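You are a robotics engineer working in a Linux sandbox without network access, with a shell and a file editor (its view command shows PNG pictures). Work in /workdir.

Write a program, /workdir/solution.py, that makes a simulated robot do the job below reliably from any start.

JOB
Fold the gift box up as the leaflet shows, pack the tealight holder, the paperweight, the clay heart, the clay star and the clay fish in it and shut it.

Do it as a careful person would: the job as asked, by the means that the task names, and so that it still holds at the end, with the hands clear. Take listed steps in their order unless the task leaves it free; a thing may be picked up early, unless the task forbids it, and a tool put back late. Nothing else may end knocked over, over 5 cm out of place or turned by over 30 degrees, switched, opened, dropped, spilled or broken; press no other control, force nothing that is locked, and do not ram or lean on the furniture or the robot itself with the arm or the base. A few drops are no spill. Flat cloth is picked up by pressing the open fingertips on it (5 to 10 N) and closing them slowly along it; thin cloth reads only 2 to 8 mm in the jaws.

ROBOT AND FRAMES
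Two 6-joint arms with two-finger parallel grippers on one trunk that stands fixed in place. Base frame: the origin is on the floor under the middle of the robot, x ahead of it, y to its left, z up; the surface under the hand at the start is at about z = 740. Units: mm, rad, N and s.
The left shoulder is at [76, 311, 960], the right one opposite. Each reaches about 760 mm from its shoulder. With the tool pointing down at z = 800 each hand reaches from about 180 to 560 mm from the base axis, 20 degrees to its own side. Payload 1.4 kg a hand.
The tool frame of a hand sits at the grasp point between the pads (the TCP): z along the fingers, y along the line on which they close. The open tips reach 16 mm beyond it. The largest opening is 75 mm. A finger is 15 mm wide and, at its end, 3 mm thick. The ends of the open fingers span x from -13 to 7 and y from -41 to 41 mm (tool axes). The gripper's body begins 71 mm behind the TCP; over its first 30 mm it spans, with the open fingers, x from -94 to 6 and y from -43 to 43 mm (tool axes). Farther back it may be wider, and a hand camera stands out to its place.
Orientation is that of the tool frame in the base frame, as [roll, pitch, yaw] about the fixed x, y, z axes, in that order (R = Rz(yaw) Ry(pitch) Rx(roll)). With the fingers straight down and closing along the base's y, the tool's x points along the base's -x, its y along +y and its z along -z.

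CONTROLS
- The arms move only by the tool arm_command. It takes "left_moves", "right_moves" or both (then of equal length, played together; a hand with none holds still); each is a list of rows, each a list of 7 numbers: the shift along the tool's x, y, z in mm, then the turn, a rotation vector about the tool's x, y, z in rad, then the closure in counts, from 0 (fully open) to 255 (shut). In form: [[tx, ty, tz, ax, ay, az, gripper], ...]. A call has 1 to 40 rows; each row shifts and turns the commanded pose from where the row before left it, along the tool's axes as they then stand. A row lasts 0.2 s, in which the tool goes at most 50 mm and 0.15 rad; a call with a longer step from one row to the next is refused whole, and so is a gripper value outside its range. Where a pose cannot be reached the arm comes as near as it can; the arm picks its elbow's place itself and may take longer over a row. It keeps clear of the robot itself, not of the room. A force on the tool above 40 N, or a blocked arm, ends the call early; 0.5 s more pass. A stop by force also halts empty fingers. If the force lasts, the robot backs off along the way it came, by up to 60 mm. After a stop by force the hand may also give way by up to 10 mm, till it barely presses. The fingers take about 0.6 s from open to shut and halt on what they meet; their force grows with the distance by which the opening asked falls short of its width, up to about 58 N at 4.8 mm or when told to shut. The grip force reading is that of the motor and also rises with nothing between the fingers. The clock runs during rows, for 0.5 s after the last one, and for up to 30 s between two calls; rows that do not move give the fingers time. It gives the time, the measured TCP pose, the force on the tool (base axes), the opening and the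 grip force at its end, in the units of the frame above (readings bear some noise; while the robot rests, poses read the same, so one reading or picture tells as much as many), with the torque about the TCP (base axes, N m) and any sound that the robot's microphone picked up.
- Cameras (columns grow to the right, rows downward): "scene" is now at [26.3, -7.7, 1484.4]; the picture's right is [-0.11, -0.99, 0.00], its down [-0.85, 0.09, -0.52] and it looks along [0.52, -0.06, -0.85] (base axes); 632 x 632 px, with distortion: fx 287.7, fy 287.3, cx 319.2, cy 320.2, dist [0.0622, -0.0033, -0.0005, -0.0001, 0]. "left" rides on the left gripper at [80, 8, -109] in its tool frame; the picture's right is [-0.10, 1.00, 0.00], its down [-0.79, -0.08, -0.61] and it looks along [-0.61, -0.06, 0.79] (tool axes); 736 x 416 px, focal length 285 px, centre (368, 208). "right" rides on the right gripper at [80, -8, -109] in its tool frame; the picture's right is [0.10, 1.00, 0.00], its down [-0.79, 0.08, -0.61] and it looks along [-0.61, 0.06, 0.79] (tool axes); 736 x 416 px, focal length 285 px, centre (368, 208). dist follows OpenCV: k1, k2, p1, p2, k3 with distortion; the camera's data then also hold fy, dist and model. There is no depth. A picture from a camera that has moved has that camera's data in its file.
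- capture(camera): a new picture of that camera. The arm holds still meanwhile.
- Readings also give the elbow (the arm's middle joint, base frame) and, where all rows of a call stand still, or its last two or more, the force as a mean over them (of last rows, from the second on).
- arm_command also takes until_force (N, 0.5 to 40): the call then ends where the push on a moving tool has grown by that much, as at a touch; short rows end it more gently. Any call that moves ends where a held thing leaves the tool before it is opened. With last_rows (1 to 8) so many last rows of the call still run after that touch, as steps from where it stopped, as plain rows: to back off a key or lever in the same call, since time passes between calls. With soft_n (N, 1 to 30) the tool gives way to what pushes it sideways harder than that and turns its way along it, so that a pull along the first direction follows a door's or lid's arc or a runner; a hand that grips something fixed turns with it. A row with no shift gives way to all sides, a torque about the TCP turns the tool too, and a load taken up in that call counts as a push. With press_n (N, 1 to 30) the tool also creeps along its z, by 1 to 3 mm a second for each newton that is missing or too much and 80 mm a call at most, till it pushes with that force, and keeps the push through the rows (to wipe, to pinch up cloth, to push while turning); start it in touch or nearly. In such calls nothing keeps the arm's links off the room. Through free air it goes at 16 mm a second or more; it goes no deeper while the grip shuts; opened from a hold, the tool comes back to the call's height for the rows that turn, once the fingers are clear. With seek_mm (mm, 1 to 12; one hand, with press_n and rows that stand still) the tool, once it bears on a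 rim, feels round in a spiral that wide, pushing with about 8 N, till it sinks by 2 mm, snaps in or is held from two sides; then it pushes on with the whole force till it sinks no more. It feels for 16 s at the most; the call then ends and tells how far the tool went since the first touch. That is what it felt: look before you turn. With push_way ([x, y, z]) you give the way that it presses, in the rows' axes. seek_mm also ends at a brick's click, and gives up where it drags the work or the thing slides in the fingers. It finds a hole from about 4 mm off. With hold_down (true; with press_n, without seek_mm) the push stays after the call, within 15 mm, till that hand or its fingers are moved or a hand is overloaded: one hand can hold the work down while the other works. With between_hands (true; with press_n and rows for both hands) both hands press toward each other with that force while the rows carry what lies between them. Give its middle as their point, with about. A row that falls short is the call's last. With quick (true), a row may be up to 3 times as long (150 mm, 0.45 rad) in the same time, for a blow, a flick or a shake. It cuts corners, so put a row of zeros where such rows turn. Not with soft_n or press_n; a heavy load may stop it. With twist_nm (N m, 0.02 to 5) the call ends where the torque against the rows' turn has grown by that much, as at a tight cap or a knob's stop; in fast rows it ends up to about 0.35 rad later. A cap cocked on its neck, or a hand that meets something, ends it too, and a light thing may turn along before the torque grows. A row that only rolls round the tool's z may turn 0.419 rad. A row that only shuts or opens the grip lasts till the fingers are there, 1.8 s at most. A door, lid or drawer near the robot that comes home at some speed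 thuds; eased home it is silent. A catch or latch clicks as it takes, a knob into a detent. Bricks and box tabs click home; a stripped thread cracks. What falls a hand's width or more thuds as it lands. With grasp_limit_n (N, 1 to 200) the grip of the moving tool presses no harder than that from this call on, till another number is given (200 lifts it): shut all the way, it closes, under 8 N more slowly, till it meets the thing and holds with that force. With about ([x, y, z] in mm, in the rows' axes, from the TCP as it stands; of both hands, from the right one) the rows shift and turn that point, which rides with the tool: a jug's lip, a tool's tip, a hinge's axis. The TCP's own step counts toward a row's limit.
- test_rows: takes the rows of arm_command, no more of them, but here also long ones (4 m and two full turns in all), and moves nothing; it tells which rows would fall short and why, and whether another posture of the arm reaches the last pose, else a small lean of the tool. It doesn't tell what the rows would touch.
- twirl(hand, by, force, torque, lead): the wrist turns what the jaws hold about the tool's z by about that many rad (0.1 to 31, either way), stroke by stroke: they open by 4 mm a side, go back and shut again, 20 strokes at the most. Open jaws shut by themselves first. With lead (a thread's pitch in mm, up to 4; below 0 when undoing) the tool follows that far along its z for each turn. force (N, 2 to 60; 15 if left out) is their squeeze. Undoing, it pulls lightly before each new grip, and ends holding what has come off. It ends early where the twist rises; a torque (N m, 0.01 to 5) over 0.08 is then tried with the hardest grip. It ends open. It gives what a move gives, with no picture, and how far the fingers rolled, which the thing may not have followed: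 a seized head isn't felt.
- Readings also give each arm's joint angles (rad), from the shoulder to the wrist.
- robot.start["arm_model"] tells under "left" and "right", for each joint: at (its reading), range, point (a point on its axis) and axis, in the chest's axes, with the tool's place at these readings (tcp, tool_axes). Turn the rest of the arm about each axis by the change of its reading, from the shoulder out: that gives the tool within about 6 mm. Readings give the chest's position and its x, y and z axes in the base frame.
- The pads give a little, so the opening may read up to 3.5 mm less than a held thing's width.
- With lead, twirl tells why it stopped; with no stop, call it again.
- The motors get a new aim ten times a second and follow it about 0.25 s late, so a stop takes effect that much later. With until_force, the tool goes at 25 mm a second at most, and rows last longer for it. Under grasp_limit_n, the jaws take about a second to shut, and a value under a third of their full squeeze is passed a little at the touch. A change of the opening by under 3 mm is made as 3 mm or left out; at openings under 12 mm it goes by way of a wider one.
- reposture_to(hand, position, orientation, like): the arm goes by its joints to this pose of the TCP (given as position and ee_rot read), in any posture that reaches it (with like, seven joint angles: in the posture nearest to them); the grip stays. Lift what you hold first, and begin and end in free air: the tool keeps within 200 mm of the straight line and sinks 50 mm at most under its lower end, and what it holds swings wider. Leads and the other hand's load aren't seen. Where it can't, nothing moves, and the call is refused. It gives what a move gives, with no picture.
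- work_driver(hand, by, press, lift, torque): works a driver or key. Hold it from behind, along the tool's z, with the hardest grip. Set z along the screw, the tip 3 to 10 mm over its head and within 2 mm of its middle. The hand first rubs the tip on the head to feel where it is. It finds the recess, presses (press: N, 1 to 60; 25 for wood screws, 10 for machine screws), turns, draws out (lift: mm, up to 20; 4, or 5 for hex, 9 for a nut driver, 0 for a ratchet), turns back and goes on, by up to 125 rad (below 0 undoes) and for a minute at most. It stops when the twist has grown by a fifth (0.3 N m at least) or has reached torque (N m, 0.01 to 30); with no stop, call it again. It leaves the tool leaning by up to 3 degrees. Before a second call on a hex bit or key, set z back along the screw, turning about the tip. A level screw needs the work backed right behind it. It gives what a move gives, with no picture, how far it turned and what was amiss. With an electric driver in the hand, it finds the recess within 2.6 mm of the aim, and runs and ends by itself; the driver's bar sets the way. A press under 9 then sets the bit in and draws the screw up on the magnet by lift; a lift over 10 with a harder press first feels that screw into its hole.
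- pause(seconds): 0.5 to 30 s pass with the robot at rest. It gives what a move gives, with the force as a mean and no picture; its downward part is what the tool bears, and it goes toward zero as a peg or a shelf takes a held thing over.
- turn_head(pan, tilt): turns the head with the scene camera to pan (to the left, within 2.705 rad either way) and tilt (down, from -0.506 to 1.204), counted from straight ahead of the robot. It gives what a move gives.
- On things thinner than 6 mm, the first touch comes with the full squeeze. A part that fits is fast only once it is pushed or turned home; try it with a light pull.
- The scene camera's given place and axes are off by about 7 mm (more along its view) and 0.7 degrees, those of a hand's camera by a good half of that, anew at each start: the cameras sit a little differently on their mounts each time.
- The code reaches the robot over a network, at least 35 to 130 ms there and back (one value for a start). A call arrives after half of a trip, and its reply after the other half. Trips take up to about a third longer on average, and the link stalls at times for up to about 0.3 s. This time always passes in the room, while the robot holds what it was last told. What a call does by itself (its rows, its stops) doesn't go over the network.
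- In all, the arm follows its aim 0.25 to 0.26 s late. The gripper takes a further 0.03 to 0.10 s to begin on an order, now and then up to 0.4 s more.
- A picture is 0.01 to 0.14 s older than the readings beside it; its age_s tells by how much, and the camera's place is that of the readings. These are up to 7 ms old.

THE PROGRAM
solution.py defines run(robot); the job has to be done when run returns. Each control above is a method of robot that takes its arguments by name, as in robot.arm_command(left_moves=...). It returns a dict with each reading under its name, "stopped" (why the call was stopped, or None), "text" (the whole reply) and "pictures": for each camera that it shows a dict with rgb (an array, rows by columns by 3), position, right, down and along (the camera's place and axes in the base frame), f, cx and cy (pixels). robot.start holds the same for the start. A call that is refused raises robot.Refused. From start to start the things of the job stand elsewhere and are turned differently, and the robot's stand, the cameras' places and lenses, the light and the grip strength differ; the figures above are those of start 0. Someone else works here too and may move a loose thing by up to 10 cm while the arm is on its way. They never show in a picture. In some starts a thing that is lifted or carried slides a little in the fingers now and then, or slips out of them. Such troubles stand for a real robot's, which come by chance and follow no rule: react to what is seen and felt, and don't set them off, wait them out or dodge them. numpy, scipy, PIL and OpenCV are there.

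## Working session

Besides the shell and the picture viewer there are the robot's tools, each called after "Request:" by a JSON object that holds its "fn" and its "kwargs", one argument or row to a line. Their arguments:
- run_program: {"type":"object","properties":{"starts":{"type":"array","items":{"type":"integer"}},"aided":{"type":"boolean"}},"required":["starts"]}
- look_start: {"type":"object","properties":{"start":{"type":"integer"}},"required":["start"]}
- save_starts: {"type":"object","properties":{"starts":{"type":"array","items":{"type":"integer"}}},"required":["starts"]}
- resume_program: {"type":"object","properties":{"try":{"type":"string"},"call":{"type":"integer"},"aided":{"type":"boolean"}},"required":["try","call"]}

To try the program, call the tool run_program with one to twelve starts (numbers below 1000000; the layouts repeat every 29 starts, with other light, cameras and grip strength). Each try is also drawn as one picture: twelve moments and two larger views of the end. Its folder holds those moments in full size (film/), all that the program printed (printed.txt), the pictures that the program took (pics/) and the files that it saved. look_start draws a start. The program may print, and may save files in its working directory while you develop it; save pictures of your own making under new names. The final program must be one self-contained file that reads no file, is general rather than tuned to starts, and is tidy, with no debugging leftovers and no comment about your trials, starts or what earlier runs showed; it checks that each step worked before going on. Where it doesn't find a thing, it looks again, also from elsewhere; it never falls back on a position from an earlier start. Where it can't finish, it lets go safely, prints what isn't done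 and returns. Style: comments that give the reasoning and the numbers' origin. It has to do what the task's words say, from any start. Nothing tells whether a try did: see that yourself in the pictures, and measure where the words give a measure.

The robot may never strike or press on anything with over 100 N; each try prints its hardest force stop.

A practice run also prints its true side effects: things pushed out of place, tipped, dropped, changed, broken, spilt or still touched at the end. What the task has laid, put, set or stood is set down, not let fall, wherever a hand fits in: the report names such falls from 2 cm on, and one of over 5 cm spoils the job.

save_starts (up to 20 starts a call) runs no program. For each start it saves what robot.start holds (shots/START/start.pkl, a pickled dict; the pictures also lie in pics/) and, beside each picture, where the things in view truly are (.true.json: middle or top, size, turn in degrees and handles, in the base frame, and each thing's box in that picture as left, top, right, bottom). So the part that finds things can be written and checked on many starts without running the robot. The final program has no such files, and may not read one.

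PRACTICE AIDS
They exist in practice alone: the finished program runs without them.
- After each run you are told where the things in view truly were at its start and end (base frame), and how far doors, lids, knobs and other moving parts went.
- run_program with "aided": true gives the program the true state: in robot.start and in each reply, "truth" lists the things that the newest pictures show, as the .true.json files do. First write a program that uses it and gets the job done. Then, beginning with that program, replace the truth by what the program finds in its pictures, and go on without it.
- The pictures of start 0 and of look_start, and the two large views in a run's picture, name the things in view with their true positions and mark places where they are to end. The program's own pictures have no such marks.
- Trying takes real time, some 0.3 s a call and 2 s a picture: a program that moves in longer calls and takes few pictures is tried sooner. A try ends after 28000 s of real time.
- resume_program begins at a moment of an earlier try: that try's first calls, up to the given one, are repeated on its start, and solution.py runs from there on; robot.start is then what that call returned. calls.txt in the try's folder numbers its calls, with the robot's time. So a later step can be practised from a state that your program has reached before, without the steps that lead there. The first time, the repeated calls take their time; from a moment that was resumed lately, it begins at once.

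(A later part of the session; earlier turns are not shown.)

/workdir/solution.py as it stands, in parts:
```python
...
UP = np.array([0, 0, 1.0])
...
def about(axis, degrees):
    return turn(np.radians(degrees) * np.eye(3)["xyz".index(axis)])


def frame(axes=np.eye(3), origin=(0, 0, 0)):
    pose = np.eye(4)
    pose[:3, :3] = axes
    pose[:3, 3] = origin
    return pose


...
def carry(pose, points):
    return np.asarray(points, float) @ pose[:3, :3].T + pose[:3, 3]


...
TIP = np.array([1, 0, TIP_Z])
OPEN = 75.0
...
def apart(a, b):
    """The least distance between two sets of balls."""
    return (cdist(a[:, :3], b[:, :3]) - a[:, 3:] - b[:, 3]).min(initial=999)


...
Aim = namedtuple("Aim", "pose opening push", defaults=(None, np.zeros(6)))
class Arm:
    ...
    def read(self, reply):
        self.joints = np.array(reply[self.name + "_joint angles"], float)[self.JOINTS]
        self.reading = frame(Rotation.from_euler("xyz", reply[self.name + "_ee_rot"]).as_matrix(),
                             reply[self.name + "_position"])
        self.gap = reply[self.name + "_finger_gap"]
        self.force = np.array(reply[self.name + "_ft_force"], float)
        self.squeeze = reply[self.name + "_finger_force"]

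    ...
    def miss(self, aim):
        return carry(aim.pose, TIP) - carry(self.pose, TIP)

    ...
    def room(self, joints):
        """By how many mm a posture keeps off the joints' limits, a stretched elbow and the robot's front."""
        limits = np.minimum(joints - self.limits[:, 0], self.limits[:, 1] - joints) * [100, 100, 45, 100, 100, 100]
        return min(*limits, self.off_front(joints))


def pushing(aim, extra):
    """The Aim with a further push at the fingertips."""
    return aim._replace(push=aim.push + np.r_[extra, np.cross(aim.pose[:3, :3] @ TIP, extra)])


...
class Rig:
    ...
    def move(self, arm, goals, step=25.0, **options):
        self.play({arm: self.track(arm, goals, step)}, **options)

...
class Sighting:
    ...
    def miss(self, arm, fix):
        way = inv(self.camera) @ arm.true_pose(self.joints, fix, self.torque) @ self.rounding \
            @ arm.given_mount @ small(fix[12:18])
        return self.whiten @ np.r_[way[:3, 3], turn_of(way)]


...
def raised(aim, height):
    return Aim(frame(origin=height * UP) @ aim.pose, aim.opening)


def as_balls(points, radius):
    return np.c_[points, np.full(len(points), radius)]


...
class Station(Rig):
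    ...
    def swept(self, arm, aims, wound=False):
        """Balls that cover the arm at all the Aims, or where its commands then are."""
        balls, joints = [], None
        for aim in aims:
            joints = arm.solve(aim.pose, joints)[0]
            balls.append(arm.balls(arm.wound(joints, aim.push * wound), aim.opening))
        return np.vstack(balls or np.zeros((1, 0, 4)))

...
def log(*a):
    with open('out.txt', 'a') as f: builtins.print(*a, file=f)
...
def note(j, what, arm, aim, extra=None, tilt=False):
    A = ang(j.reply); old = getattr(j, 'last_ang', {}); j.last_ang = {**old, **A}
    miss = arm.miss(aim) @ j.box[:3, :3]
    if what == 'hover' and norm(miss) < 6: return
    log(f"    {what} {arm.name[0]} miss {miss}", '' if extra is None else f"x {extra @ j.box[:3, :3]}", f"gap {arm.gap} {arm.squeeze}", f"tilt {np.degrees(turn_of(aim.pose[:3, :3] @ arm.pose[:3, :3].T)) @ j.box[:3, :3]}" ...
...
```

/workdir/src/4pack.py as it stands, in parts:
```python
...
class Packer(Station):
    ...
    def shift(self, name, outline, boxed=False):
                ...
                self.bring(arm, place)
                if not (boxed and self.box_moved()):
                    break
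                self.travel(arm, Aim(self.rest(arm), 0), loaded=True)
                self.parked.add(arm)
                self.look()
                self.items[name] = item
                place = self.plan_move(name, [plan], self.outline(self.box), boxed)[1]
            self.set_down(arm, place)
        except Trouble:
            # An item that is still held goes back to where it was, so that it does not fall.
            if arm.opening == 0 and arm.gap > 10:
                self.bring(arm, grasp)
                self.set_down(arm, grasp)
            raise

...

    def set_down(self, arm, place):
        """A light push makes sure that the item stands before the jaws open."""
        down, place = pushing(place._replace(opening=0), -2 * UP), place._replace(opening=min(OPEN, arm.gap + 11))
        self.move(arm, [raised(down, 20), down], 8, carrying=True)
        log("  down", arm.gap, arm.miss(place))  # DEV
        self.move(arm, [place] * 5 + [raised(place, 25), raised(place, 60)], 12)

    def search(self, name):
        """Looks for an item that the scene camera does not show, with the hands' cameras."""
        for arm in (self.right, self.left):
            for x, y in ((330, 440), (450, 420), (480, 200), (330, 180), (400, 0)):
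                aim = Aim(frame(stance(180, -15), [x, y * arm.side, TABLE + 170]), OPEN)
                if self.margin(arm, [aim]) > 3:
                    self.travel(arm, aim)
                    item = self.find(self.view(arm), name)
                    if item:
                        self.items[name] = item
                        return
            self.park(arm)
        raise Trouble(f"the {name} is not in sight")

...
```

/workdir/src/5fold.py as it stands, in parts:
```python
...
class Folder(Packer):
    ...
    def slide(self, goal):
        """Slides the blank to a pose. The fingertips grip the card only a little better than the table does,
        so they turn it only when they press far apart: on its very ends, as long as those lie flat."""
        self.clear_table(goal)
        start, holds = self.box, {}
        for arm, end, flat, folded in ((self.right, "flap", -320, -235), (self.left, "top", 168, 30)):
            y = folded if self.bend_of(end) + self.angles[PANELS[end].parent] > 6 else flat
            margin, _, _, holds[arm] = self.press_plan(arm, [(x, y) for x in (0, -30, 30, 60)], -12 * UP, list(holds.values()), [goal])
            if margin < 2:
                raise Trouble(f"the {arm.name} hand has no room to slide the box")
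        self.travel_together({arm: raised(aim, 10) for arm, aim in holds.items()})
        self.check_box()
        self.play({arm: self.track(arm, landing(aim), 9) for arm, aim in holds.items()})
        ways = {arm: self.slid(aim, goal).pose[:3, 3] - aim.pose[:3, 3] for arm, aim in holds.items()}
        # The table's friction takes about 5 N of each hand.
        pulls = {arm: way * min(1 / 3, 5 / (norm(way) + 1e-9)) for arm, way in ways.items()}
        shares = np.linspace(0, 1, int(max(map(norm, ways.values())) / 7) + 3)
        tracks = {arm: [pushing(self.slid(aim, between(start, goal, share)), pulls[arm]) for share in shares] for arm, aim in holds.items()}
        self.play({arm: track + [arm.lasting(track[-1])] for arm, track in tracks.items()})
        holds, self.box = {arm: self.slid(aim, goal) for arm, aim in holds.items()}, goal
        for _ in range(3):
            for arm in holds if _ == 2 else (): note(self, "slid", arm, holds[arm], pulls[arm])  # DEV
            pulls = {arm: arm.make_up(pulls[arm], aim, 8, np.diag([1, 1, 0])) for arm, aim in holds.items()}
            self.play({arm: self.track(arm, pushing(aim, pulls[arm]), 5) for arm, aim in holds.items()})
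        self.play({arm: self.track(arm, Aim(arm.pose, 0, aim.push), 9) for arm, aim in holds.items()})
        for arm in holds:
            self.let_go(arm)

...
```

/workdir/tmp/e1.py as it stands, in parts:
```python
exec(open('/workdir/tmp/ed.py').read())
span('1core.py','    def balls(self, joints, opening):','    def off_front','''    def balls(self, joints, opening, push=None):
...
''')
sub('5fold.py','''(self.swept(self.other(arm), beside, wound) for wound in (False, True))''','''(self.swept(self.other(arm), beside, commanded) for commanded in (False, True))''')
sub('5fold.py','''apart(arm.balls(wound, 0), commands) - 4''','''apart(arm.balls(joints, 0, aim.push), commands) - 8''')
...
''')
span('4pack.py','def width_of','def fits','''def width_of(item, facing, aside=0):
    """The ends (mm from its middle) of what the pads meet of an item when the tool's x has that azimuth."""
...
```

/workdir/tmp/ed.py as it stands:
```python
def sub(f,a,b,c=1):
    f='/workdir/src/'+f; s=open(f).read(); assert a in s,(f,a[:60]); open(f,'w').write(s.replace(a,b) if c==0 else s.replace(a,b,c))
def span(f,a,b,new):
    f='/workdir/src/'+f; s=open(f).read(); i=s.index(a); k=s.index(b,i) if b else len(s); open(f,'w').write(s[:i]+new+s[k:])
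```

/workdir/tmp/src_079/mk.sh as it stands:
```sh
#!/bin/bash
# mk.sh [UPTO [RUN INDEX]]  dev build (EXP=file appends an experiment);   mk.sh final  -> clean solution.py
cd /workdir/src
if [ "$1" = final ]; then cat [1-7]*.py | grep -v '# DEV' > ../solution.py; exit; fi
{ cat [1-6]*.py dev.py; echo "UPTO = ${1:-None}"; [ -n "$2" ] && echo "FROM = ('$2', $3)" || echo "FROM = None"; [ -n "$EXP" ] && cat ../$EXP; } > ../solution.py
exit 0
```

```bash
cd /workdir && python - <<'E'
exec(open('tmp/ed.py').read())
span('4pack.py','    def set_down(self, arm, place):','    def search(', '''    def set_down(self, arm, name, place):
        """A light push makes sure that the item stands before the jaws open. A hand that ends too high
        has come down on a neighbour, and tries again where there is more room."""
        obstacles, ways = self.obstacles(name), [3.5 * about("z", degrees)[:, 0] for degrees in range(0, 360, 30)]
        for retries in (3, 2, 1, 0):
            down = pushing(place._replace(opening=0), -2 * UP)
            self.move(arm, [raised(down, 24), down], 8, carrying=True)
            log("  down", arm.gap, arm.miss(place))  # DEV
            if arm.miss(place)[2] > -9 or not retries:
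                break
            balls = np.vstack([self.swept(arm, [place]), as_balls([carry(place.pose, TIP)], arm.gap / 2)])
            way = max(ways, key=lambda way: apart(balls + [*way, 0], obstacles))
            place = Aim(frame(origin=way) @ place.pose, place.opening)
        place = place._replace(opening=min(OPEN, arm.gap + 11))
        self.move(arm, [place] * 5 + [raised(place, 25), raised(place, 60)], 12)

''')
sub('4pack.py','self.set_down(arm, place)','self.set_down(arm, name, place)')
sub('4pack.py','self.set_down(arm, grasp)','self.set_down(arm, name, grasp)')
sub('5fold.py','''            for arm in holds if _ == 2 else (): note(self, "slid", arm, holds[arm], pulls[arm])  # DEV
''','')
E
src/mk.sh && python -c "import ast;ast.parse(open('solution.py').read())"; python -m black --version; python -m yapf --version; python -m pyflakes --version; python -m pycodestyle --version
```

```text
python3.13: No module named black
python3.13: No module named yapf
python3.13: No module named pyflakes
python3.13: No module named pycodestyle
```

Request:
{"fn": "run_program", "kwargs": {
  "starts": [334,363,340,342,343,344,345,347,322,323,338,339],
  "aided": true
}}

```text
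start 334: the program ran to its end; ended at 1760 s after 617 calls; force stops 0; side effects: none; picture: runs/085_start334/film.png
truly, at the start (base frame, mm): gift box middle [484.0, 75.0, 741.0], turned 172.0 degrees; tealight holder middle [413.0, -497.0, 749.0], turned 97.0 degrees; gift box inside top [484.0, 74.0, 743.0], turned 172.0 degrees; paperweight middle [643.0, -338.0, 749.0], turned -160.0 degrees; clay heart middle [421.0, 387.0, 748.0], turned 126.0 degrees; clay fish middle [768.0, 234.0, 748.0], turned -109.0 degrees; gift box right front ear middle [379.0, 204.0, 741.0], turned to -0.0 degrees (shut 90.0, open 0.0); gift box right side middle [363.0, 93.0, 741.0], turned to 0.0 degrees (shut 90.0, open 0.0); gift box front wall middle [500.0, 187.0, 741.0], turned to -0.0 degrees (shut 90.0, open 0.0); gift box wall top middle [504.0, 215.0, 741.0], turned to -0.0 degrees (shut 90.0, open 0.0); gift box inner wall middle [508.0, 243.0, 741.0], turned to -0.0 degrees (shut 90.0, open 0.0); gift box right back ear middle [347.0, -18.0, 741.0], turned to 0.0 degrees (shut 90.0, open 0.0); gift box back wall middle [468.0, -36.0, 741.0], turned to -0.0 degrees (shut 90.0, open 0.0); gift box lid flap middle [438.0, -243.0, 741.0], turned to 0.0 degrees (shut 90.0, open 0.0); gift box left front ear middle [621.0, 169.0, 741.0], turned to -0.0 degrees (shut 90.0, open 0.0); gift box left side middle [605.0, 58.0, 741.0], turned to 0.0 degrees (shut 90.0, open 0.0)
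truly, at the end (base frame, mm): clay star middle [426.0, 42.0, 751.0], turned -174.0 degrees; gift box wall top middle [378.0, 95.0, 792.0], turned to 94.8 degrees (shut 90.0, open 0.0); gift box front wall middle [378.0, 99.0, 767.0], turned to 89.5 degrees (shut 90.0, open 0.0)
truly, parts that move: gift box right front ear turns from 90 (shut) to 0 (open) degrees: -0 at the start, -27.6 to 147.2 on the way, 89.6 at the end; gift box right side turns from 90 (shut) to 0 (open) degrees: 0 at the start, 0 to 146.1 on the way, 89.8 at the end; gift box front wall turns from 90 (shut) to 0 (open) degrees: -0 at the start, -0.1 to 91 on the way, 89.5 at the end; gift box wall top turns from 90 (shut) to 0 (open) degrees: -0 at the start, -0.2 to 141 on the way, 94.8 at the end; gift box inner wall turns from 90 (shut) to 0 (open) degrees: -0 at the start, -0 to 109.3 on the way, 84.4 at the end; gift box right back ear turns from 90 (shut) to 0 (open) degrees: 0 at the start, -27.6 to 161.5 on the way, 89.5 at the end; gift box back wall turns from 90 (shut) to 0 (open) degrees: -0 at the start, -2.7 to 90.5 on the way, 87.7 at the end; gift box lid flap turns from 90 (shut) to 0 (open) degrees: 0 at the start, -0.1 to 111.8 on the way, 85.5 at the end

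start 363: the program ran to its end; ended at 1580 s after 550 calls; force stops 0; side effects: none; picture: runs/085_start363/film.png
truly, at the start (base frame, mm): gift box middle [484.0, 76.0, 741.0], turned 172.0 degrees; tealight holder middle [413.0, -497.0, 749.0], turned 97.0 degrees; gift box inside top [484.0, 74.0, 743.0], turned 172.0 degrees; paperweight middle [643.0, -338.0, 749.0], turned -160.0 degrees; clay heart middle [421.0, 387.0, 748.0], turned 126.0 degrees; clay star middle [701.0, 327.0, 748.0], turned 129.0 degrees; clay fish middle [768.0, 234.0, 748.0], turned -109.0 degrees; gift box lid flap middle [438.0, -243.0, 741.0], turned to 0.0 degrees (shut 90.0, open 0.0); gift box right lid wing middle [342.0, -129.0, 741.0], turned to 0.0 degrees (shut 90.0, open 0.0); gift box lid middle [453.0, -141.0, 741.0], turned to 0.0 degrees (shut 90.0, open 0.0); gift box right front ear middle [379.0, 204.0, 741.0], turned to -0.0 degrees (shut 90.0, open 0.0); gift box inner wall middle [508.0, 243.0, 741.0], turned to -0.0 degrees (shut 90.0, open 0.0)
truly, at the end (base frame, mm): gift box middle [383.0, 13.0, 741.0], turned 179.0 degrees; tealight holder middle [329.0, -28.0, 752.0], turned 178.0 degrees; gift box inside top [383.0, 11.0, 743.0], turned 179.0 degrees; paperweight middle [429.0, -29.0, 752.0], turned -160.0 degrees; clay heart middle [338.0, 47.0, 751.0], turned 97.0 degrees; clay star middle [714.0, 330.0, 748.0], turned 126.0 degrees; clay fish middle [383.0, -20.0, 751.0], turned -99.0 degrees; gift box lid flap middle [379.0, -301.0, 758.0], turned to 51.9 degrees (shut 90.0, open 0.0); gift box right lid wing middle [290.0, -209.0, 761.0], turned to 95.6 degrees (shut 90.0, open 0.0); gift box lid middle [380.0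, -207.0, 742.0], turned to -0.0 degrees (shut 90.0, open 0.0); gift box left lid wing middle [471.0, -211.0, 761.0], turned to 93.5 degrees (shut 90.0, open 0.0); gift box wall top middle [384.0, 96.0, 793.0], turned to 82.8 degrees (shut 90.0, open 0.0); gift box front wall middle [384.0, 99.0, 767.0], turned to 89.5 degrees (shut 90.0, open 0.0)
truly, parts that move: gift box lid flap turns from 90 (shut) to 0 (open) degrees: 0 at the start, -0.1 to 91.8 on the way, 51.9 at the end; gift box right lid wing turns from 90 (shut) to 0 (open) degrees: 0 at the start, 0 to 160.1 on the way, 95.6 at the end; gift box lid turns from 90 (shut) to 0 (open) degrees: 0 at the start, -0.1 to 1.2 on the way, -0 at the end; gift box right front ear turns from 90 (shut) to 0 (open) degrees: -0 at the start, -27.9 to 147.2 on the way, 89.6 at the end; gift box inner wall turns from 90 (shut) to 0 (open) degrees: -0 at the start, -0 to 109.4 on the way, 96.4 at the end; gift box wall top turns from 90 (shut) to 0 (open) degrees: -0 at the start, -0.2 to 142.4 on the way, 82.8 at the end; gift box front wall turns from 90 (shut) to 0 (open) degrees: -0 at the start, -0.1 to 90.8 on the way, 89.5 at the end; gift box right back ear turns from 90 (shut) to 0 (open) degrees: 0 at the start, -27.9 to 161.5 on the way, 93.1 at the end

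start 340: the program ran to its end; ended at 1445 s after 503 calls; force stops 0; side effects: none; picture: runs/085_start340/film.png
truly, at the start (base frame, mm): gift box middle [418.0, 141.0, 741.0], turned -179.0 degrees; tealight holder middle [649.0, -250.0, 749.0], turned -151.0 degrees; gift box inside top [418.0, 139.0, 743.0], turned -179.0 degrees; paperweight middle [412.0, -380.0, 749.0], turned -119.0 degrees; clay heart middle [437.0, 433.0, 748.0], turned 15.0 degrees; clay star middle [602.0, 459.0, 748.0], turned 68.0 degrees; clay fish middle [308.0, 470.0, 748.0], turned 75.0 degrees; gift box lid flap middle [421.0, -181.0, 741.0], turned to 0.0 degrees (shut 90.0, open 0.0); gift box right lid wing middle [308.0, -83.0, 741.0], turned to 0.0 degrees (shut 90.0, open 0.0); gift box inner wall middle [416.0, 310.0, 741.0], turned to -0.0 degrees (shut 90.0, open 0.0); gift box right front ear middle [294.0, 252.0, 741.0], turned to -0.0 degrees (shut 90.0, open 0.0); gift box lid middle [420.0, -79.0, 741.0], turned to 0.0 degrees (shut 90.0, open 0.0); gift box wall top middle [416.0, 282.0, 741.0], turned to -0.0 degrees (shut 90.0, open 0.0); gift box front wall middle [416.0, 253.0, 741.0], turned to -0.0 degrees (shut 90.0, open 0.0); gift box left lid wing middle [532.0, -81.0, 741.0], turned to 0.0 degrees (shut 90.0, open 0.0)
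truly, at the end (base frame, mm): clay star middle [433.0, 62.0, 751.0], turned 89.0 degrees; gift box wall top middle [391.0, 113.0, 792.0], turned to 91.3 degrees (shut 90.0, open 0.0); gift box front wall middle [391.0, 116.0, 767.0], turned to 89.4 degrees (shut 90.0, open 0.0); gift box inner wall middle [391.0, 109.0, 767.0], turned to 87.9 degrees (shut 90.0, open 0.0)
truly, parts that move: gift box lid flap turns from 90 (shut) to 0 (open) degrees: 0 at the start, -0.1 to 110.4 on the way, 85.7 at the end; gift box right lid wing turns from 90 (shut) to 0 (open) degrees: 0 at the start, 0 to 154 on the way, 90.4 at the end; gift box inner wall turns from 90 (shut) to 0 (open) degrees: -0 at the start, -0 to 109.3 on the way, 87.9 at the end; gift box right front ear turns from 90 (shut) to 0 (open) degrees: -0 at the start, -24.2 to 146.9 on the way, 89.6 at the end; gift box lid turns from 90 (shut) to 0 (open) degrees: 0 at the start, -0.9 to 94.1 on the way, 94.1 at the end; gift box wall top turns from 90 (shut) to 0 (open) degrees: -0 at the start, -0.2 to 136.9 on the way, 91.3 at the end; gift box front wall turns from 90 (shut) to 0 (open) degrees: -0 at the start, -0.1 to 90.6 on the way, 89.4 at the end; gift box left lid wing turns from 90 (shut) to 0 (open) degrees: 0 at the start, 0 to 165.2 on the way, 95.8 at the end

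start 342: the program ran to its end; ended at 1366 s after 490 calls; force stops 0; side effects: none; picture: runs/085_start342/film.png
truly, at the start (base frame, mm): gift box middle [423.0, -17.0, 741.0], turned -166.0 degrees; tealight holder middle [407.0, -554.0, 749.0], turned 76.0 degrees; gift box inside top [424.0, -19.0, 743.0], turned -166.0 degrees; paperweight middle [423.0, -434.0, 749.0], turned 40.0 degrees; clay heart middle [473.0, 318.0, 748.0], turned -165.0 degrees; clay star middle [375.0, 260.0, 748.0], turned 24.0 degrees; clay fish middle [639.0, 339.0, 748.0], turned 9.0 degrees; gift box right back ear middle [331.0, -155.0, 741.0], turned to 0.0 degrees (shut 90.0, open 0.0); gift box right lid wing middle [368.0, -260.0, 741.0], turned to 0.0 degrees (shut 90.0, open 0.0); gift box back wall middle [450.0, -127.0, 741.0], turned to -0.0 degrees (shut 90.0, open 0.0); gift box lid middle [475.0, -230.0, 741.0], turned to 0.0 degrees (shut 90.0, open 0.0); gift box right front ear middle [278.0, 63.0, 741.0], turned to -0.0 degrees (shut 90.0, open 0.0); gift box right side middle [304.0, -47.0, 741.0], turned to 0.0 degrees (shut 90.0, open 0.0); gift box wall top middle [389.0, 120.0, 741.0], turned to -0.0 degrees (shut 90.0, open 0.0); gift box inner wall middle [383.0, 147.0, 741.0], turned to -0.0 degrees (shut 90.0, open 0.0); gift box front wall middle [396.0, 92.0, 741.0], turned to -0.0 degrees (shut 90.0, open 0.0)
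truly, at the end (base frame, mm): clay star middle [438.0, 62.0, 751.0], turned -93.0 degrees; gift box wall top middle [389.0, 113.0, 792.0], turned to 90.9 degrees (shut 90.0, open 0.0)
truly, parts that move: gift box right back ear turns from 90 (shut) to 0 (open) degrees: 0 at the start, -24.3 to 161.3 on the way, 89.4 at the end; gift box right lid wing turns from 90 (shut) to 0 (open) degrees: 0 at the start, 0 to 153.8 on the way, 89.3 at the end; gift box back wall turns from 90 (shut) to 0 (open) degrees: -0 at the start, -2.5 to 90.5 on the way, 87.6 at the end; gift box lid turns from 90 (shut) to 0 (open) degrees: 0 at the start, -1 to 93.5 on the way, 93.5 at the end; gift box right front ear turns from 90 (shut) to 0 (open) degrees: -0 at the start, -24.4 to 146.7 on the way, 89.6 at the end; gift box right side turns from 90 (shut) to 0 (open) degrees: 0 at the start, -0.1 to 144.9 on the way, 89.6 at the end; gift box wall top turns from 90 (shut) to 0 (open) degrees: -0 at the start, -0.1 to 141.9 on the way, 90.9 at the end; gift box inner wall turns from 90 (shut) to 0 (open) degrees: -0 at the start, -0 to 108.6 on the way, 88.4 at the end

start 343: the program ran to its end; ended at 1547 s after 546 calls; force stops 0; side effects: none; picture: runs/085_start343/film.png
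truly, at the start (base frame, mm): gift box middle [460.0, 104.0, 741.0], turned -175.0 degrees; tealight holder middle [362.0, -348.0, 749.0], turned -89.0 degrees; gift box inside top [460.0, 102.0, 743.0], turned -175.0 degrees; paperweight middle [577.0, -351.0, 749.0], turned 113.0 degrees; clay heart middle [541.0, 467.0, 748.0], turned -149.0 degrees; clay star middle [440.0, 405.0, 748.0], turned 149.0 degrees; clay fish middle [346.0, 490.0, 748.0], turned -167.0 degrees; gift box lid flap middle [488.0, -217.0, 741.0], turned to 0.0 degrees (shut 90.0, open 0.0); gift box right lid wing middle [368.0, -128.0, 741.0], turned to 0.0 degrees (shut 90.0, open 0.0); gift box lid middle [479.0, -115.0, 741.0], turned to 0.0 degrees (shut 90.0, open 0.0); gift box inner wall middle [445.0, 273.0, 741.0], turned to -0.0 degrees (shut 90.0, open 0.0); gift box left lid wing middle [591.0, -108.0, 741.0], turned to 0.0 degrees (shut 90.0, open 0.0)
truly, at the end (base frame, mm): clay star middle [418.0, 47.0, 751.0], turned 1.0 degrees; gift box wall top middle [369.0, 99.0, 792.0], turned to 92.4 degrees (shut 90.0, open 0.0); gift box front wall middle [369.0, 102.0, 767.0], turned to 89.4 degrees (shut 90.0, open 0.0); gift box inner wall middle [369.0, 95.0, 767.0], turned to 86.8 degrees (shut 90.0, open 0.0)
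truly, parts that move: gift box lid flap turns from 90 (shut) to 0 (open) degrees: 0 at the start, -0.1 to 112.8 on the way, 85.5 at the end; gift box right lid wing turns from 90 (shut) to 0 (open) degrees: 0 at the start, 0 to 166.1 on the way, 97 at the end; gift box lid turns from 90 (shut) to 0 (open) degrees: 0 at the start, -1 to 94.2 on the way, 94.2 at the end; gift box inner wall turns from 90 (shut) to 0 (open) degrees: -0 at the start, -0 to 109 on the way, 86.8 at the end; gift box left lid wing turns from 90 (shut) to 0 (open) degrees: 0 at the start, 0 to 160.9 on the way, 93.7 at the end; gift box right front ear turns from 90 (shut) to 0 (open) degrees: -0 at the start, -12.2 to 147.1 on the way, 89.6 at the end; gift box wall top turns from 90 (shut) to 0 (open) degrees: -0 at the start, -0.3 to 135.6 on the way, 92.4 at the end; gift box front wall turns from 90 (shut) to 0 (open) degrees: -0 at the start, -0.1 to 90.9 on the way, 89.4 at the end

start 344: the program ran to its end; ended at 1493 s after 512 calls; force stops 0; side effects: none; picture: runs/085_start344/film.png
truly, at the start (base frame, mm): gift box middle [355.0, 54.0, 741.0], turned 150.0 degrees; tealight holder middle [330.0, -463.0, 749.0], turned -49.0 degrees; gift box inside top [355.0, 53.0, 743.0], turned 150.0 degrees; paperweight middle [615.0, -354.0, 749.0], turned 77.0 degrees; clay heart middle [247.0, 376.0, 748.0], turned -74.0 degrees; clay star middle [380.0, 345.0, 748.0], turned 110.0 degrees; clay fish middle [546.0, 270.0, 748.0], turned -119.0 degrees; gift box right side middle [249.0, 115.0, 741.0], turned to 0.0 degrees (shut 90.0, open 0.0); gift box right front ear middle [305.0, 213.0, 741.0], turned to -0.0 degrees (shut 90.0, open 0.0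); gift box front wall middle [411.0, 152.0, 741.0], turned to -0.0 degrees (shut 90.0, open 0.0); gift box wall top middle [425.0, 177.0, 741.0], turned to -0.0 degrees (shut 90.0, open 0.0); gift box inner wall middle [439.0, 202.0, 741.0], turned to -0.0 degrees (shut 90.0, open 0.0); gift box right back ear middle [194.0, 17.0, 741.0], turned to 0.0 degrees (shut 90.0, open 0.0); gift box back wall middle [300.0, -43.0, 741.0], turned to -0.0 degrees (shut 90.0, open 0.0); gift box left side middle [462.0, -6.0, 741.0], turned to 0.0 degrees (shut 90.0, open 0.0); gift box left front ear middle [517.0, 92.0, 741.0], turned to -0.0 degrees (shut 90.0, open 0.0)
truly, at the end (base frame, mm): gift box middle [387.0, 23.0, 741.0], turned -179.0 degrees; clay star middle [436.0, 58.0, 751.0], turned -20.0 degrees; gift box wall top middle [386.0, 106.0, 792.0], turned to 94.9 degrees (shut 90.0, open 0.0); gift box front wall middle [386.0, 110.0, 767.0], turned to 89.5 degrees (shut 90.0, open 0.0); gift box inner wall middle [386.0, 102.0, 767.0], turned to 84.3 degrees (shut 90.0, open 0.0)
truly, parts that move: gift box right side turns from 90 (shut) to 0 (open) degrees: 0 at the start, 0 to 145.1 on the way, 89.8 at the end; gift box right front ear turns from 90 (shut) to 0 (open) degrees: -0 at the start, -25 to 147 on the way, 89.6 at the end; gift box front wall turns from 90 (shut) to 0 (open) degrees: -0 at the start, -0.1 to 90.9 on the way, 89.5 at the end; gift box wall top turns from 90 (shut) to 0 (open) degrees: -0 at the start, -0.2 to 144.9 on the way, 94.9 at the end; gift box inner wall turns from 90 (shut) to 0 (open) degrees: -0 at the start, -0 to 110.1 on the way, 84.3 at the end; gift box right back ear turns from 90 (shut) to 0 (open) degrees: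 0 at the start, -24.9 to 161.3 on the way, 89.5 at the end; gift box back wall turns from 90 (shut) to 0 (open) degrees: -0 at the start, -1.1 to 90.5 on the way, 87.7 at the end; gift box left side turns from 90 (shut) to 0 (open) degrees: 0 at the start, 0 to 142.1 on the way, 89.8 at the end

start 345: the program ran to its end; ended at 1460 s after 514 calls; force stops 0; side effects: none; picture: runs/085_start345/film.png
truly, at the start (base frame, mm): gift box middle [455.0, 104.0, 741.0], turned 171.0 degrees; tealight holder middle [310.0, -420.0, 749.0], turned -49.0 degrees; gift box inside top [455.0, 103.0, 743.0], turned 171.0 degrees; paperweight middle [374.0, -331.0, 749.0], turned -76.0 degrees; clay heart middle [536.0, 359.0, 748.0], turned -34.0 degrees; clay star middle [233.0, 238.0, 748.0], turned 116.0 degrees; clay fish middle [313.0, 429.0, 748.0], turned 161.0 degrees; gift box right front ear middle [352.0, 235.0, 741.0], turned to -0.0 degrees (shut 90.0, open 0.0); gift box right side middle [334.0, 124.0, 741.0], turned to 0.0 degrees (shut 90.0, open 0.0); gift box front wall middle [473.0, 215.0, 741.0], turned to -0.0 degrees (shut 90.0, open 0.0); gift box right lid wing middle [309.0, -97.0, 741.0], turned to 0.0 degrees (shut 90.0, open 0.0); gift box wall top middle [478.0, 244.0, 741.0], turned to -0.0 degrees (shut 90.0, open 0.0); gift box inner wall middle [482.0, 272.0, 741.0], turned to -0.0 degrees (shut 90.0, open 0.0); gift box right back ear middle [316.0, 14.0, 741.0], turned to 0.0 degrees (shut 90.0, open 0.0); gift box lid middle [420.0, -112.0, 741.0], turned to 0.0 degrees (shut 90.0, open 0.0); gift box back wall middle [437.0, -6.0, 741.0], turned to -0.0 degrees (shut 90.0, open 0.0)
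truly, at the end (base frame, mm): gift box middle [377.0, 15.0, 741.0], turned -179.0 degrees; tealight holder middle [325.0, -27.0, 752.0], turned 22.0 degrees; clay star middle [424.0, 51.0, 751.0], turned 47.0 degrees; gift box wall top middle [375.0, 99.0, 793.0], turned to 89.6 degrees (shut 90.0, open 0.0); gift box front wall middle [375.0, 102.0, 767.0], turned to 89.4 degrees (shut 90.0, open 0.0); gift box inner wall middle [375.0, 95.0, 767.0], turned to 89.6 degrees (shut 90.0, open 0.0)
truly, parts that move: gift box right front ear turns from 90 (shut) to 0 (open) degrees: -0 at the start, -27.9 to 147 on the way, 89.6 at the end; gift box right side turns from 90 (shut) to 0 (open) degrees: 0 at the start, 0 to 146.6 on the way, 89.7 at the end; gift box front wall turns from 90 (shut) to 0 (open) degrees: -0 at the start, -0.1 to 90.2 on the way, 89.4 at the end; gift box right lid wing turns from 90 (shut) to 0 (open) degrees: 0 at the start, 0 to 160.4 on the way, 93.8 at the end; gift box wall top turns from 90 (shut) to 0 (open) degrees: -0 at the start, -0.2 to 136.8 on the way, 89.6 at the end; gift box inner wall turns from 90 (shut) to 0 (open) degrees: -0 at the start, -0 to 107.6 on the way, 89.6 at the end; gift box right back ear turns from 90 (shut) to 0 (open) degrees: 0 at the start, -27.9 to 161.5 on the way, 89.5 at the end; gift box lid turns from 90 (shut) to 0 (open) degrees: 0 at the start, -1.1 to 94 on the way, 94 at the end

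start 347: the program ran to its end; ended at 1425 s after 511 calls; force stops 0; side effects: none; picture: runs/085_start347/film.png
truly, at the start (base frame, mm): gift box middle [429.0, 85.0, 741.0], turned 177.0 degrees; tealight holder middle [461.0, -331.0, 749.0], turned 76.0 degrees; gift box inside top [429.0, 83.0, 743.0], turned 177.0 degrees; paperweight middle [574.0, -389.0, 749.0], turned 76.0 degrees; clay heart middle [447.0, 422.0, 748.0], turned -128.0 degrees; clay star middle [476.0, 515.0, 748.0], turned 178.0 degrees; clay fish middle [337.0, 341.0, 748.0], turned 55.0 degrees; gift box right front ear middle [313.0, 204.0, 741.0], turned to -0.0 degrees (shut 90.0, open 0.0); gift box wall top middle [436.0, 226.0, 741.0], turned to -0.0 degrees (shut 90.0, open 0.0); gift box inner wall middle [437.0, 254.0, 741.0], turned to -0.0 degrees (shut 90.0, open 0.0); gift box front wall middle [434.0, 197.0, 741.0], turned to -0.0 degrees (shut 90.0, open 0.0); gift box right side middle [307.0, 91.0, 741.0], turned to 0.0 degrees (shut 90.0, open 0.0); gift box lid flap middle [413.0, -236.0, 741.0], turned to 0.0 degrees (shut 90.0, open 0.0); gift box right lid wing middle [306.0, -132.0, 741.0], turned to 0.0 degrees (shut 90.0, open 0.0); gift box left front ear middle [556.0, 191.0, 741.0], turned to -0.0 degrees (shut 90.0, open 0.0); gift box right back ear middle [301.0, -20.0, 741.0], turned to 0.0 degrees (shut 90.0, open 0.0)
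truly, at the end (base frame, mm): clay star middle [428.0, 74.0, 751.0], turned 51.0 degrees; gift box wall top middle [381.0, 124.0, 792.0], turned to 90.9 degrees (shut 90.0, open 0.0); gift box front wall middle [381.0, 127.0, 767.0], turned to 89.4 degrees (shut 90.0, open 0.0); gift box inner wall middle [381.0, 120.0, 767.0], turned to 88.4 degrees (shut 90.0, open 0.0)
truly, parts that move: gift box right front ear turns from 90 (shut) to 0 (open) degrees: -0 at the start, -20.7 to 146.9 on the way, 89.6 at the end; gift box wall top turns from 90 (shut) to 0 (open) degrees: -0 at the start, -0.2 to 144.8 on the way, 90.9 at the end; gift box inner wall turns from 90 (shut) to 0 (open) degrees: -0 at the start, -1.5 to 108.6 on the way, 88.4 at the end; gift box front wall turns from 90 (shut) to 0 (open) degrees: -0 at the start, -0.1 to 91 on the way, 89.4 at the end; gift box right side turns from 90 (shut) to 0 (open) degrees: 0 at the start, 0 to 143.6 on the way, 89.2 at the end; gift box lid flap turns from 90 (shut) to 0 (open) degrees: 0 at the start, -0.1 to 109.5 on the way, 86.6 at the end; gift box right lid wing turns from 90 (shut) to 0 (open) degrees: 0 at the start, 0 to 157.3 on the way, 91.8 at the end; gift box left front ear turns from 90 (shut) to 0 (open) degrees: -0 at the start, -15.2 to 147.5 on the way, 89.6 at the end

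start 322: the program ran to its end; ended at 1613 s after 583 calls; force stops 0; side effects: none; picture: runs/085_start322/film.png
truly, at the start (base frame, mm): gift box middle [435.0, 96.0, 741.0], turned -157.0 degrees; tealight holder middle [533.0, -295.0, 749.0], turned 38.0 degrees; gift box inside top [436.0, 95.0, 743.0], turned -157.0 degrees; paperweight middle [293.0, -335.0, 749.0], turned -45.0 degrees; clay heart middle [433.0, 447.0, 748.0], turned -18.0 degrees; clay star middle [331.0, 348.0, 748.0], turned 175.0 degrees; clay fish middle [546.0, 384.0, 748.0], turned -92.0 degrees; gift box right back ear middle [367.0, -54.0, 741.0], turned to 0.0 degrees (shut 90.0, open 0.0); gift box right side middle [323.0, 48.0, 741.0], turned to 0.0 degrees (shut 90.0, open 0.0); gift box right lid wing middle [420.0, -152.0, 741.0], turned to 0.0 degrees (shut 90.0, open 0.0); gift box right front ear middle [279.0, 152.0, 741.0], turned to -0.0 degrees (shut 90.0, open 0.0); gift box back wall middle [480.0, -7.0, 741.0], turned to -0.0 degrees (shut 90.0, open 0.0); gift box lid middle [522.0, -105.0, 741.0], turned to 0.0 degrees (shut 90.0, open 0.0); gift box front wall middle [391.0, 200.0, 741.0], turned to -0.0 degrees (shut 90.0, open 0.0); gift box wall top middle [380.0, 226.0, 741.0], turned to -0.0 degrees (shut 90.0, open 0.0); gift box lid flap middle [562.0, -199.0, 741.0], turned to 0.0 degrees (shut 90.0, open 0.0)
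truly, at the end (base frame, mm): gift box middle [389.0, 23.0, 741.0], turned -178.0 degrees; clay star middle [433.0, 60.0, 751.0], turned 47.0 degrees; gift box wall top middle [386.0, 106.0, 792.0], turned to 94.3 degrees (shut 90.0, open 0.0); gift box front wall middle [386.0, 109.0, 767.0], turned to 89.5 degrees (shut 90.0, open 0.0); gift box inner wall middle [386.0, 102.0, 767.0], turned to 84.9 degrees (shut 90.0, open 0.0)
truly, parts that move: gift box right back ear turns from 90 (shut) to 0 (open) degrees: 0 at the start, -13.9 to 161 on the way, 89.5 at the end; gift box right side turns from 90 (shut) to 0 (open) degrees: 0 at the start, 0 to 141.3 on the way, 89.6 at the end; gift box right lid wing turns from 90 (shut) to 0 (open) degrees: 0 at the start, 0 to 157.3 on the way, 94 at the end; gift box right front ear turns from 90 (shut) to 0 (open) degrees: -0 at the start, -13.9 to 147.5 on the way, 89.6 at the end; gift box back wall turns from 90 (shut) to 0 (open) degrees: -0 at the start, -0.8 to 90.5 on the way, 87.7 at the end; gift box lid turns from 90 (shut) to 0 (open) degrees: 0 at the start, -0.9 to 94.6 on the way, 94.6 at the end; gift box front wall turns from 90 (shut) to 0 (open) degrees: -0 at the start, -0.1 to 90.7 on the way, 89.5 at the end; gift box wall top turns from 90 (shut) to 0 (open) degrees: -0 at the start, -0.2 to 142.4 on the way, 94.3 at the end

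start 323: the program ran to its end; ended at 1580 s after 574 calls; force stops 0; side effects: none; picture: runs/085_start323/film.png
truly, at the start (base frame, mm): gift box middle [480.0, 117.0, 741.0], turned -157.0 degrees; tealight holder middle [457.0, -325.0, 749.0], turned -98.0 degrees; gift box inside top [480.0, 116.0, 743.0], turned -157.0 degrees; paperweight middle [730.0, -304.0, 749.0], turned -57.0 degrees; clay heart middle [419.0, 468.0, 748.0], turned -175.0 degrees; clay star middle [625.0, 493.0, 748.0], turned -19.0 degrees; clay fish middle [490.0, 379.0, 748.0], turned -22.0 degrees; gift box right side middle [367.0, 69.0, 741.0], turned to 0.0 degrees (shut 90.0, open 0.0); gift box right back ear middle [412.0, -34.0, 741.0], turned to 0.0 degrees (shut 90.0, open 0.0); gift box right front ear middle [323.0, 172.0, 741.0], turned to -0.0 degrees (shut 90.0, open 0.0); gift box right lid wing middle [465.0, -131.0, 741.0], turned to 0.0 degrees (shut 90.0, open 0.0); gift box back wall middle [524.0, 14.0, 741.0], turned to -0.0 degrees (shut 90.0, open 0.0); gift box front wall middle [435.0, 220.0, 741.0], turned to -0.0 degrees (shut 90.0, open 0.0); gift box wall top middle [424.0, 247.0, 741.0], turned to -0.0 degrees (shut 90.0, open 0.0); gift box lid middle [566.0, -84.0, 741.0], turned to 0.0 degrees (shut 90.0, open 0.0); gift box inner wall middle [413.0, 273.0, 741.0], turned to -0.0 degrees (shut 90.0, open 0.0)
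truly, at the end (base frame, mm): clay star middle [484.0, 77.0, 751.0], turned 0.0 degrees; gift box wall top middle [435.0, 124.0, 792.0], turned to 92.8 degrees (shut 90.0, open 0.0); gift box inner wall middle [435.0, 120.0, 767.0], turned to 86.5 degrees (shut 90.0, open 0.0)
truly, parts that move: gift box right side turns from 90 (shut) to 0 (open) degrees: 0 at the start, 0 to 144.8 on the way, 89.5 at the end; gift box right back ear turns from 90 (shut) to 0 (open) degrees: 0 at the start, -23.9 to 161.6 on the way, 89.5 at the end; gift box right front ear turns from 90 (shut) to 0 (open) degrees: -0 at the start, -23.9 to 147.4 on the way, 89.6 at the end; gift box right lid wing turns from 90 (shut) to 0 (open) degrees: 0 at the start, 0 to 153.1 on the way, 89.4 at the end; gift box back wall turns from 90 (shut) to 0 (open) degrees: -0 at the start, -2.6 to 90.5 on the way, 87.7 at the end; gift box front wall turns from 90 (shut) to 0 (open) degrees: -0 at the start, -0.1 to 91.2 on the way, 89.5 at the end; gift box wall top turns from 90 (shut) to 0 (open) degrees: -0 at the start, -0.2 to 143.4 on the way, 92.8 at the end; gift box lid turns from 90 (shut) to 0 (open) degrees: 0 at the start, -1 to 94.6 on the way, 94.6 at the end

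start 338: the program ran to its end; ended at 1474 s after 502 calls; force stops 0; side effects: none; picture: runs/085_start338/film.png
truly, at the start (base frame, mm): gift box middle [442.0, 10.0, 741.0], turned -172.0 degrees; tealight holder middle [539.0, -443.0, 749.0], turned -73.0 degrees; gift box inside top [443.0, 8.0, 743.0], turned -172.0 degrees; paperweight middle [371.0, -439.0, 749.0], turned -78.0 degrees; clay heart middle [316.0, 271.0, 748.0], turned -161.0 degrees; clay star middle [740.0, 274.0, 748.0], turned -146.0 degrees; clay fish middle [551.0, 265.0, 748.0], turned -42.0 degrees; gift box right back ear middle [337.0, -117.0, 741.0], turned to 0.0 degrees (shut 90.0, open 0.0); gift box right lid wing middle [361.0, -226.0, 741.0], turned to 0.0 degrees (shut 90.0, open 0.0); gift box right side middle [321.0, -7.0, 741.0], turned to 0.0 degrees (shut 90.0, open 0.0); gift box back wall middle [457.0, -101.0, 741.0], turned to -0.0 degrees (shut 90.0, open 0.0); gift box lid middle [472.0, -208.0, 741.0], turned to 0.0 degrees (shut 90.0, open 0.0); gift box lid flap middle [486.0, -309.0, 741.0], turned to 0.0 degrees (shut 90.0, open 0.0); gift box right front ear middle [306.0, 105.0, 741.0], turned to -0.0 degrees (shut 90.0, open 0.0); gift box left lid wing middle [583.0, -196.0, 741.0], turned to 0.0 degrees (shut 90.0, open 0.0); gift box left back ear middle [578.0, -85.0, 741.0], turned to 0.0 degrees (shut 90.0, open 0.0)
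truly, at the end (base frame, mm): clay star middle [433.0, 66.0, 751.0], turned -107.0 degrees; gift box wall top middle [382.0, 105.0, 793.0], turned to 86.7 degrees (shut 90.0, open 0.0); gift box front wall middle [382.0, 109.0, 767.0], turned to 89.5 degrees (shut 90.0, open 0.0); gift box inner wall middle [383.0, 101.0, 768.0], turned to 92.6 degrees (shut 90.0, open 0.0)
truly, parts that move: gift box right back ear turns from 90 (shut) to 0 (open) degrees: 0 at the start, -22.6 to 161.5 on the way, 89.6 at the end; gift box right lid wing turns from 90 (shut) to 0 (open) degrees: 0 at the start, -0.1 to 156.2 on the way, 91 at the end; gift box right side turns from 90 (shut) to 0 (open) degrees: 0 at the start, -2 to 144.3 on the way, 89 at the end; gift box back wall turns from 90 (shut) to 0 (open) degrees: -0 at the start, -1.3 to 90.5 on the way, 87.6 at the end; gift box lid turns from 90 (shut) to 0 (open) degrees: 0 at the start, -0.9 to 93.6 on the way, 93.6 at the end; gift box lid flap turns from 90 (shut) to 0 (open) degrees: 0 at the start, 0 to 109.1 on the way, 86 at the end; gift box right front ear turns from 90 (shut) to 0 (open) degrees: -0 at the start, -22.6 to 146.8 on the way, 89.6 at the end; gift box left lid wing turns from 90 (shut) to 0 (open) degrees: 0 at the start, 0 to 165.8 on the way, 96.3 at the end

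start 339: the program ran to its end; ended at 1465 s after 512 calls; force stops 0; side effects: none; picture: runs/085_start339/film.png
truly, at the start (base frame, mm): gift box middle [471.0, 10.0, 741.0], turned -177.0 degrees; tealight holder middle [374.0, -436.0, 749.0], turned -5.0 degrees; gift box inside top [471.0, 8.0, 743.0], turned -177.0 degrees; paperweight middle [628.0, -410.0, 749.0], turned 0.0 degrees; clay heart middle [577.0, 281.0, 748.0], turned -18.0 degrees; clay star middle [382.0, 244.0, 748.0], turned -1.0 degrees; clay fish middle [749.0, 169.0, 748.0], turned 42.0 degrees; gift box right lid wing middle [369.0, -217.0, 741.0], turned to 0.0 degrees (shut 90.0, open 0.0); gift box right back ear middle [354.0, -107.0, 741.0], turned to 0.0 degrees (shut 90.0, open 0.0); gift box lid middle [480.0, -209.0, 741.0], turned to 0.0 degrees (shut 90.0, open 0.0); gift box back wall middle [476.0, -102.0, 741.0], turned to -0.0 degrees (shut 90.0, open 0.0); gift box lid flap middle [485.0, -311.0, 741.0], turned to 0.0 degrees (shut 90.0, open 0.0); gift box right side middle [349.0, 5.0, 741.0], turned to 0.0 degrees (shut 90.0, open 0.0); gift box left lid wing middle [592.0, -207.0, 741.0], turned to 0.0 degrees (shut 90.0, open 0.0); gift box left back ear middle [598.0, -96.0, 741.0], turned to 0.0 degrees (shut 90.0, open 0.0); gift box right front ear middle [344.0, 117.0, 741.0], turned to -0.0 degrees (shut 90.0, open 0.0)
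truly, at the end (base frame, mm): clay star middle [436.0, 47.0, 751.0], turned -99.0 degrees; gift box wall top middle [382.0, 97.0, 792.0], turned to 91.6 degrees (shut 90.0, open 0.0); gift box front wall middle [382.0, 100.0, 767.0], turned to 89.4 degrees (shut 90.0, open 0.0)
truly, parts that move: gift box right lid wing turns from 90 (shut) to 0 (open) degrees: 0 at the start, -1.1 to 159.7 on the way, 93.4 at the end; gift box right back ear turns from 90 (shut) to 0 (open) degrees: 0 at the start, -25.4 to 161.6 on the way, 89.4 at the end; gift box lid turns from 90 (shut) to 0 (open) degrees: 0 at the start, -0.9 to 93.6 on the way, 93.6 at the end; gift box back wall turns from 90 (shut) to 0 (open) degrees: -0 at the start, -2.1 to 90.5 on the way, 87.6 at the end; gift box lid flap turns from 90 (shut) to 0 (open) degrees: 0 at the start, 0 to 109.8 on the way, 86.1 at the end; gift box right side turns from 90 (shut) to 0 (open) degrees: 0 at the start, -0.2 to 145.3 on the way, 89.6 at the end; gift box left lid wing turns from 90 (shut) to 0 (open) degrees: 0 at the start, 0 to 162.3 on the way, 94.3 at the end; gift box left back ear turns from 90 (shut) to 0 (open) degrees: 0 at the start, -22.6 to 151.6 on the way, 89.4 at the end
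```

```bash
cd /workdir; dev/s 085; sed -n '/== 19/,$p' runs/085_start363/out.txt | cut -c1-220; sed -n '/== 15/,/== 16/p' runs/085_start334/out.txt | cut -c1-220; grep -h "  down" runs/085*/out.txt | awk '{print $NF}' | tr -d ']' | sort -n | head -5
```

```text
start322 1498s/1875r looks 4:3 6:5 11:6 13:4 | 11:left DONE call 583 real 2059
start323 1462s/1835r looks 4:4 6:4 10:3 13:3 14:3 17:2 | 11:leftx2 11:err-5.2,1.5,0.5 DONE call 574 real 2022
start334 1642s/2034r looks 4:3 5:4 6:8 15:4 19:3 | 11:left 15:T[the jaws did not get the clay fish] 19:T[the jaws did not get the clay star] DONE call 617 real 2222
start338 1354s/1709r looks 5:4 13:3 | 11:leftx2 DONE call 502 real 1897
start339 1346s/1726r looks 4:2 5:3 6:3 15:2 | 11:left DONE call 512 real 1915
start340 1325s/1708r looks 4:2 5:3 6:3 | 11:leftx2 DONE call 503 real 1895
start342 1249s/1659r looks 4:3 5:3 | 11:leftx2 DONE call 490 real 1834
start343 1431s/1864r looks 4:3 6:5 13:4 | 11:leftx2 DONE call 546 real 2062
start344 1373s/1798r looks 4:2 13:5 | 11:left DONE call 512 real 1999
start345 1341s/1702r looks 4:3 6:3 13:3 | 11:leftx2 DONE call 514 real 1884
start347 1307s/1641r looks 4:3 13:3 15:2 | 11:leftx2 15:left 15:T[stopped in row 8 (left hand): the held t] DONE call 511 real 1815
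start363 1380s/1753r looks 4:3 6:4 13:3 15:4 19:6 | 11:left 15:T[the jaws did not get the clay fish] 19:T[the jaws did not get the clay star] 19:T[the clay star is no longer where it was] 19:T[the jaws did not get the clay star] 19:T[the clay star is no longer where it was]x2 19:T[the jaws did not get the clay star] FAILED Trouble('the clay star is not in the box')
== 19 pack the clay star (call 496, 1380 s, real 1753, near 361)
  item clay star left [695.8 337.5 740. ] [0.7 1.6 0. ] 1.42 51 15 [ 0.7 -0.2 -0.7] err [3.1 1.7]
  held 30.7 19.0 [-1.4 -0.2 -3.2]
TROUBLE the jaws did not get the clay star
 look 1418 box [379.4  12.6] -0.8 err [-0.3 -0.1] 0.2 fit 0.000 
  item clay star left [687.3 339.9 740. ] [-16.6   4.9   0. ] 1.0 45 20 [ 0.7 -0.2 -0.7] err [-14.4   5.2]
    hover l miss [4.9 2.3 5.5]  gap 74.9 0.1    
TROUBLE the clay star is no longer where it was
 look 1447 box [379.4  12.6] -0.8 err [-0.3 -0.1] 0.2 fit 0.000 
  item clay star left [709.9 335.6 740. ] [6.1 0.6 0. ] 1.43 50 3 [ 0.7 -0.2 -0.7] err [8.2 0.9]
    hover l miss [ 7.7  2.7 17.9]  gap 67.8 0.1    
  held 31.2 19.7 [1.1 0.6 0.3]
TROUBLE the jaws did not get the clay star
 look 1482 box [379.4  12.6] -0.8 err [-0.3 -0.1] 0.2 fit 0.000 
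    hover l miss [-3.1 -2.4 -5.9]  gap 75.0 0.0    
  item clay star left [681.6 336.3 740. ] [-24.    6.7   0. ] 0.89 44 24 [ 0.7 -0.2 -0.7] err [-22.1   6.5]
    hover l miss [ 6.4  2.4 12.7]  gap 75.0 0.1    
TROUBLE the clay star is no longer where it was
 look 1513 box [379.5  12.6] -0.9 err [-0.2 -0.1] 0.1 fit 0.000 
  item clay star left [677.6 336.1 740. ] [-28.    6.5   0. ] 0.82 43 25 [ 0.7 -0.2 -0.7] err [-26.1   6.4]
    hover l miss [ 6.6  0.9 10.8]  gap 75.0 0.1    
TROUBLE the clay star is no longer where it was
 look 1543 box [379.5  12.6] -0.9 err [-0.2 -0.1] 0.1 fit 0.000 
    hover l miss [-1.8 -1.2 -6.2]  gap 75.0 0.0    
  item clay star left [712.7 330.8 740. ] [7.2 1.2 0. ] 1.43 50 7 [ 0.7 -0.  -0.7] err [9.1 1.1]
  held 31.2 19.3 [ 0.8 -0.5  2.4]
TROUBLE the jaws did not get the clay star
 look 1580 box [379.5  12.6] -0.9 err [-0.2 -0.1] 0.1 fit 0.000 
== FAILED Trouble('the clay star is not in the box')
== 15 pack the clay fish (call 480, 1320 s, real 1656, near 49)
  rake clay fish [780.3 238.3 740. ] 9 (-18, 18) [796.2 211.  750. ] [ 0.8 -0.4 -0.4]
  lead left 62 [-1.8  0.8 -1.5] [-1.2 -0.8  4.2]
    raked l miss [ -7.3   0.9 -29.9]  gap 0.0 38.9    
 look 1352 box [388.   10.7] -0.4 err [-0.7 -0.3] -0.4 fit 0.000 
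    hover l miss [-2.   1.7 -5.5]  gap 74.9 0.1    
  item clay fish left [707.8 274.3 740. ] [5.7 2.9 0. ] 1.39 57 7 [ 0.7  0.2 -0.7] err [5.1 1.3]
  held 25.7 18.7 [ 1.1  0.9 -1.2]
TROUBLE the jaws did not get the clay fish
 look 1381 box [388.   10.7] -0.4 err [-0.7 -0.3] -0.4 fit 0.000 
  rake clay fish [723.8 282.4 740. ] 15 (0,) [770.5 281.1 750. ] [ 0.9 -0.  -0.5]
    raked l miss [-2.5 -2.2 -2.2]  gap 0.0 38.7    
 look 1406 box [388.   10.7] -0.4 err [-0.7 -0.3] -0.4 fit 0.000 
  item clay fish left [633.2 289.2 740. ] [0.3 1.  0. ] 1.39 36 30 [ 0.6  0.1 -0.8] err [ 0.5 -0.8]
  held 30.9 17.2 [-1.2 -1.1 -1.2]
  down 30.9 [ 0.3 -2.8 -2.4]
 look 1442 box [387.9  10.7] -0.3 err [-0.8 -0.3] -0.3 fit 0.000 
== 16 pack the tealight holder (call 513, 1442 s, real 1786, near 406)
-10.3
-7.1
-4.2
-4.1
-3.7
```

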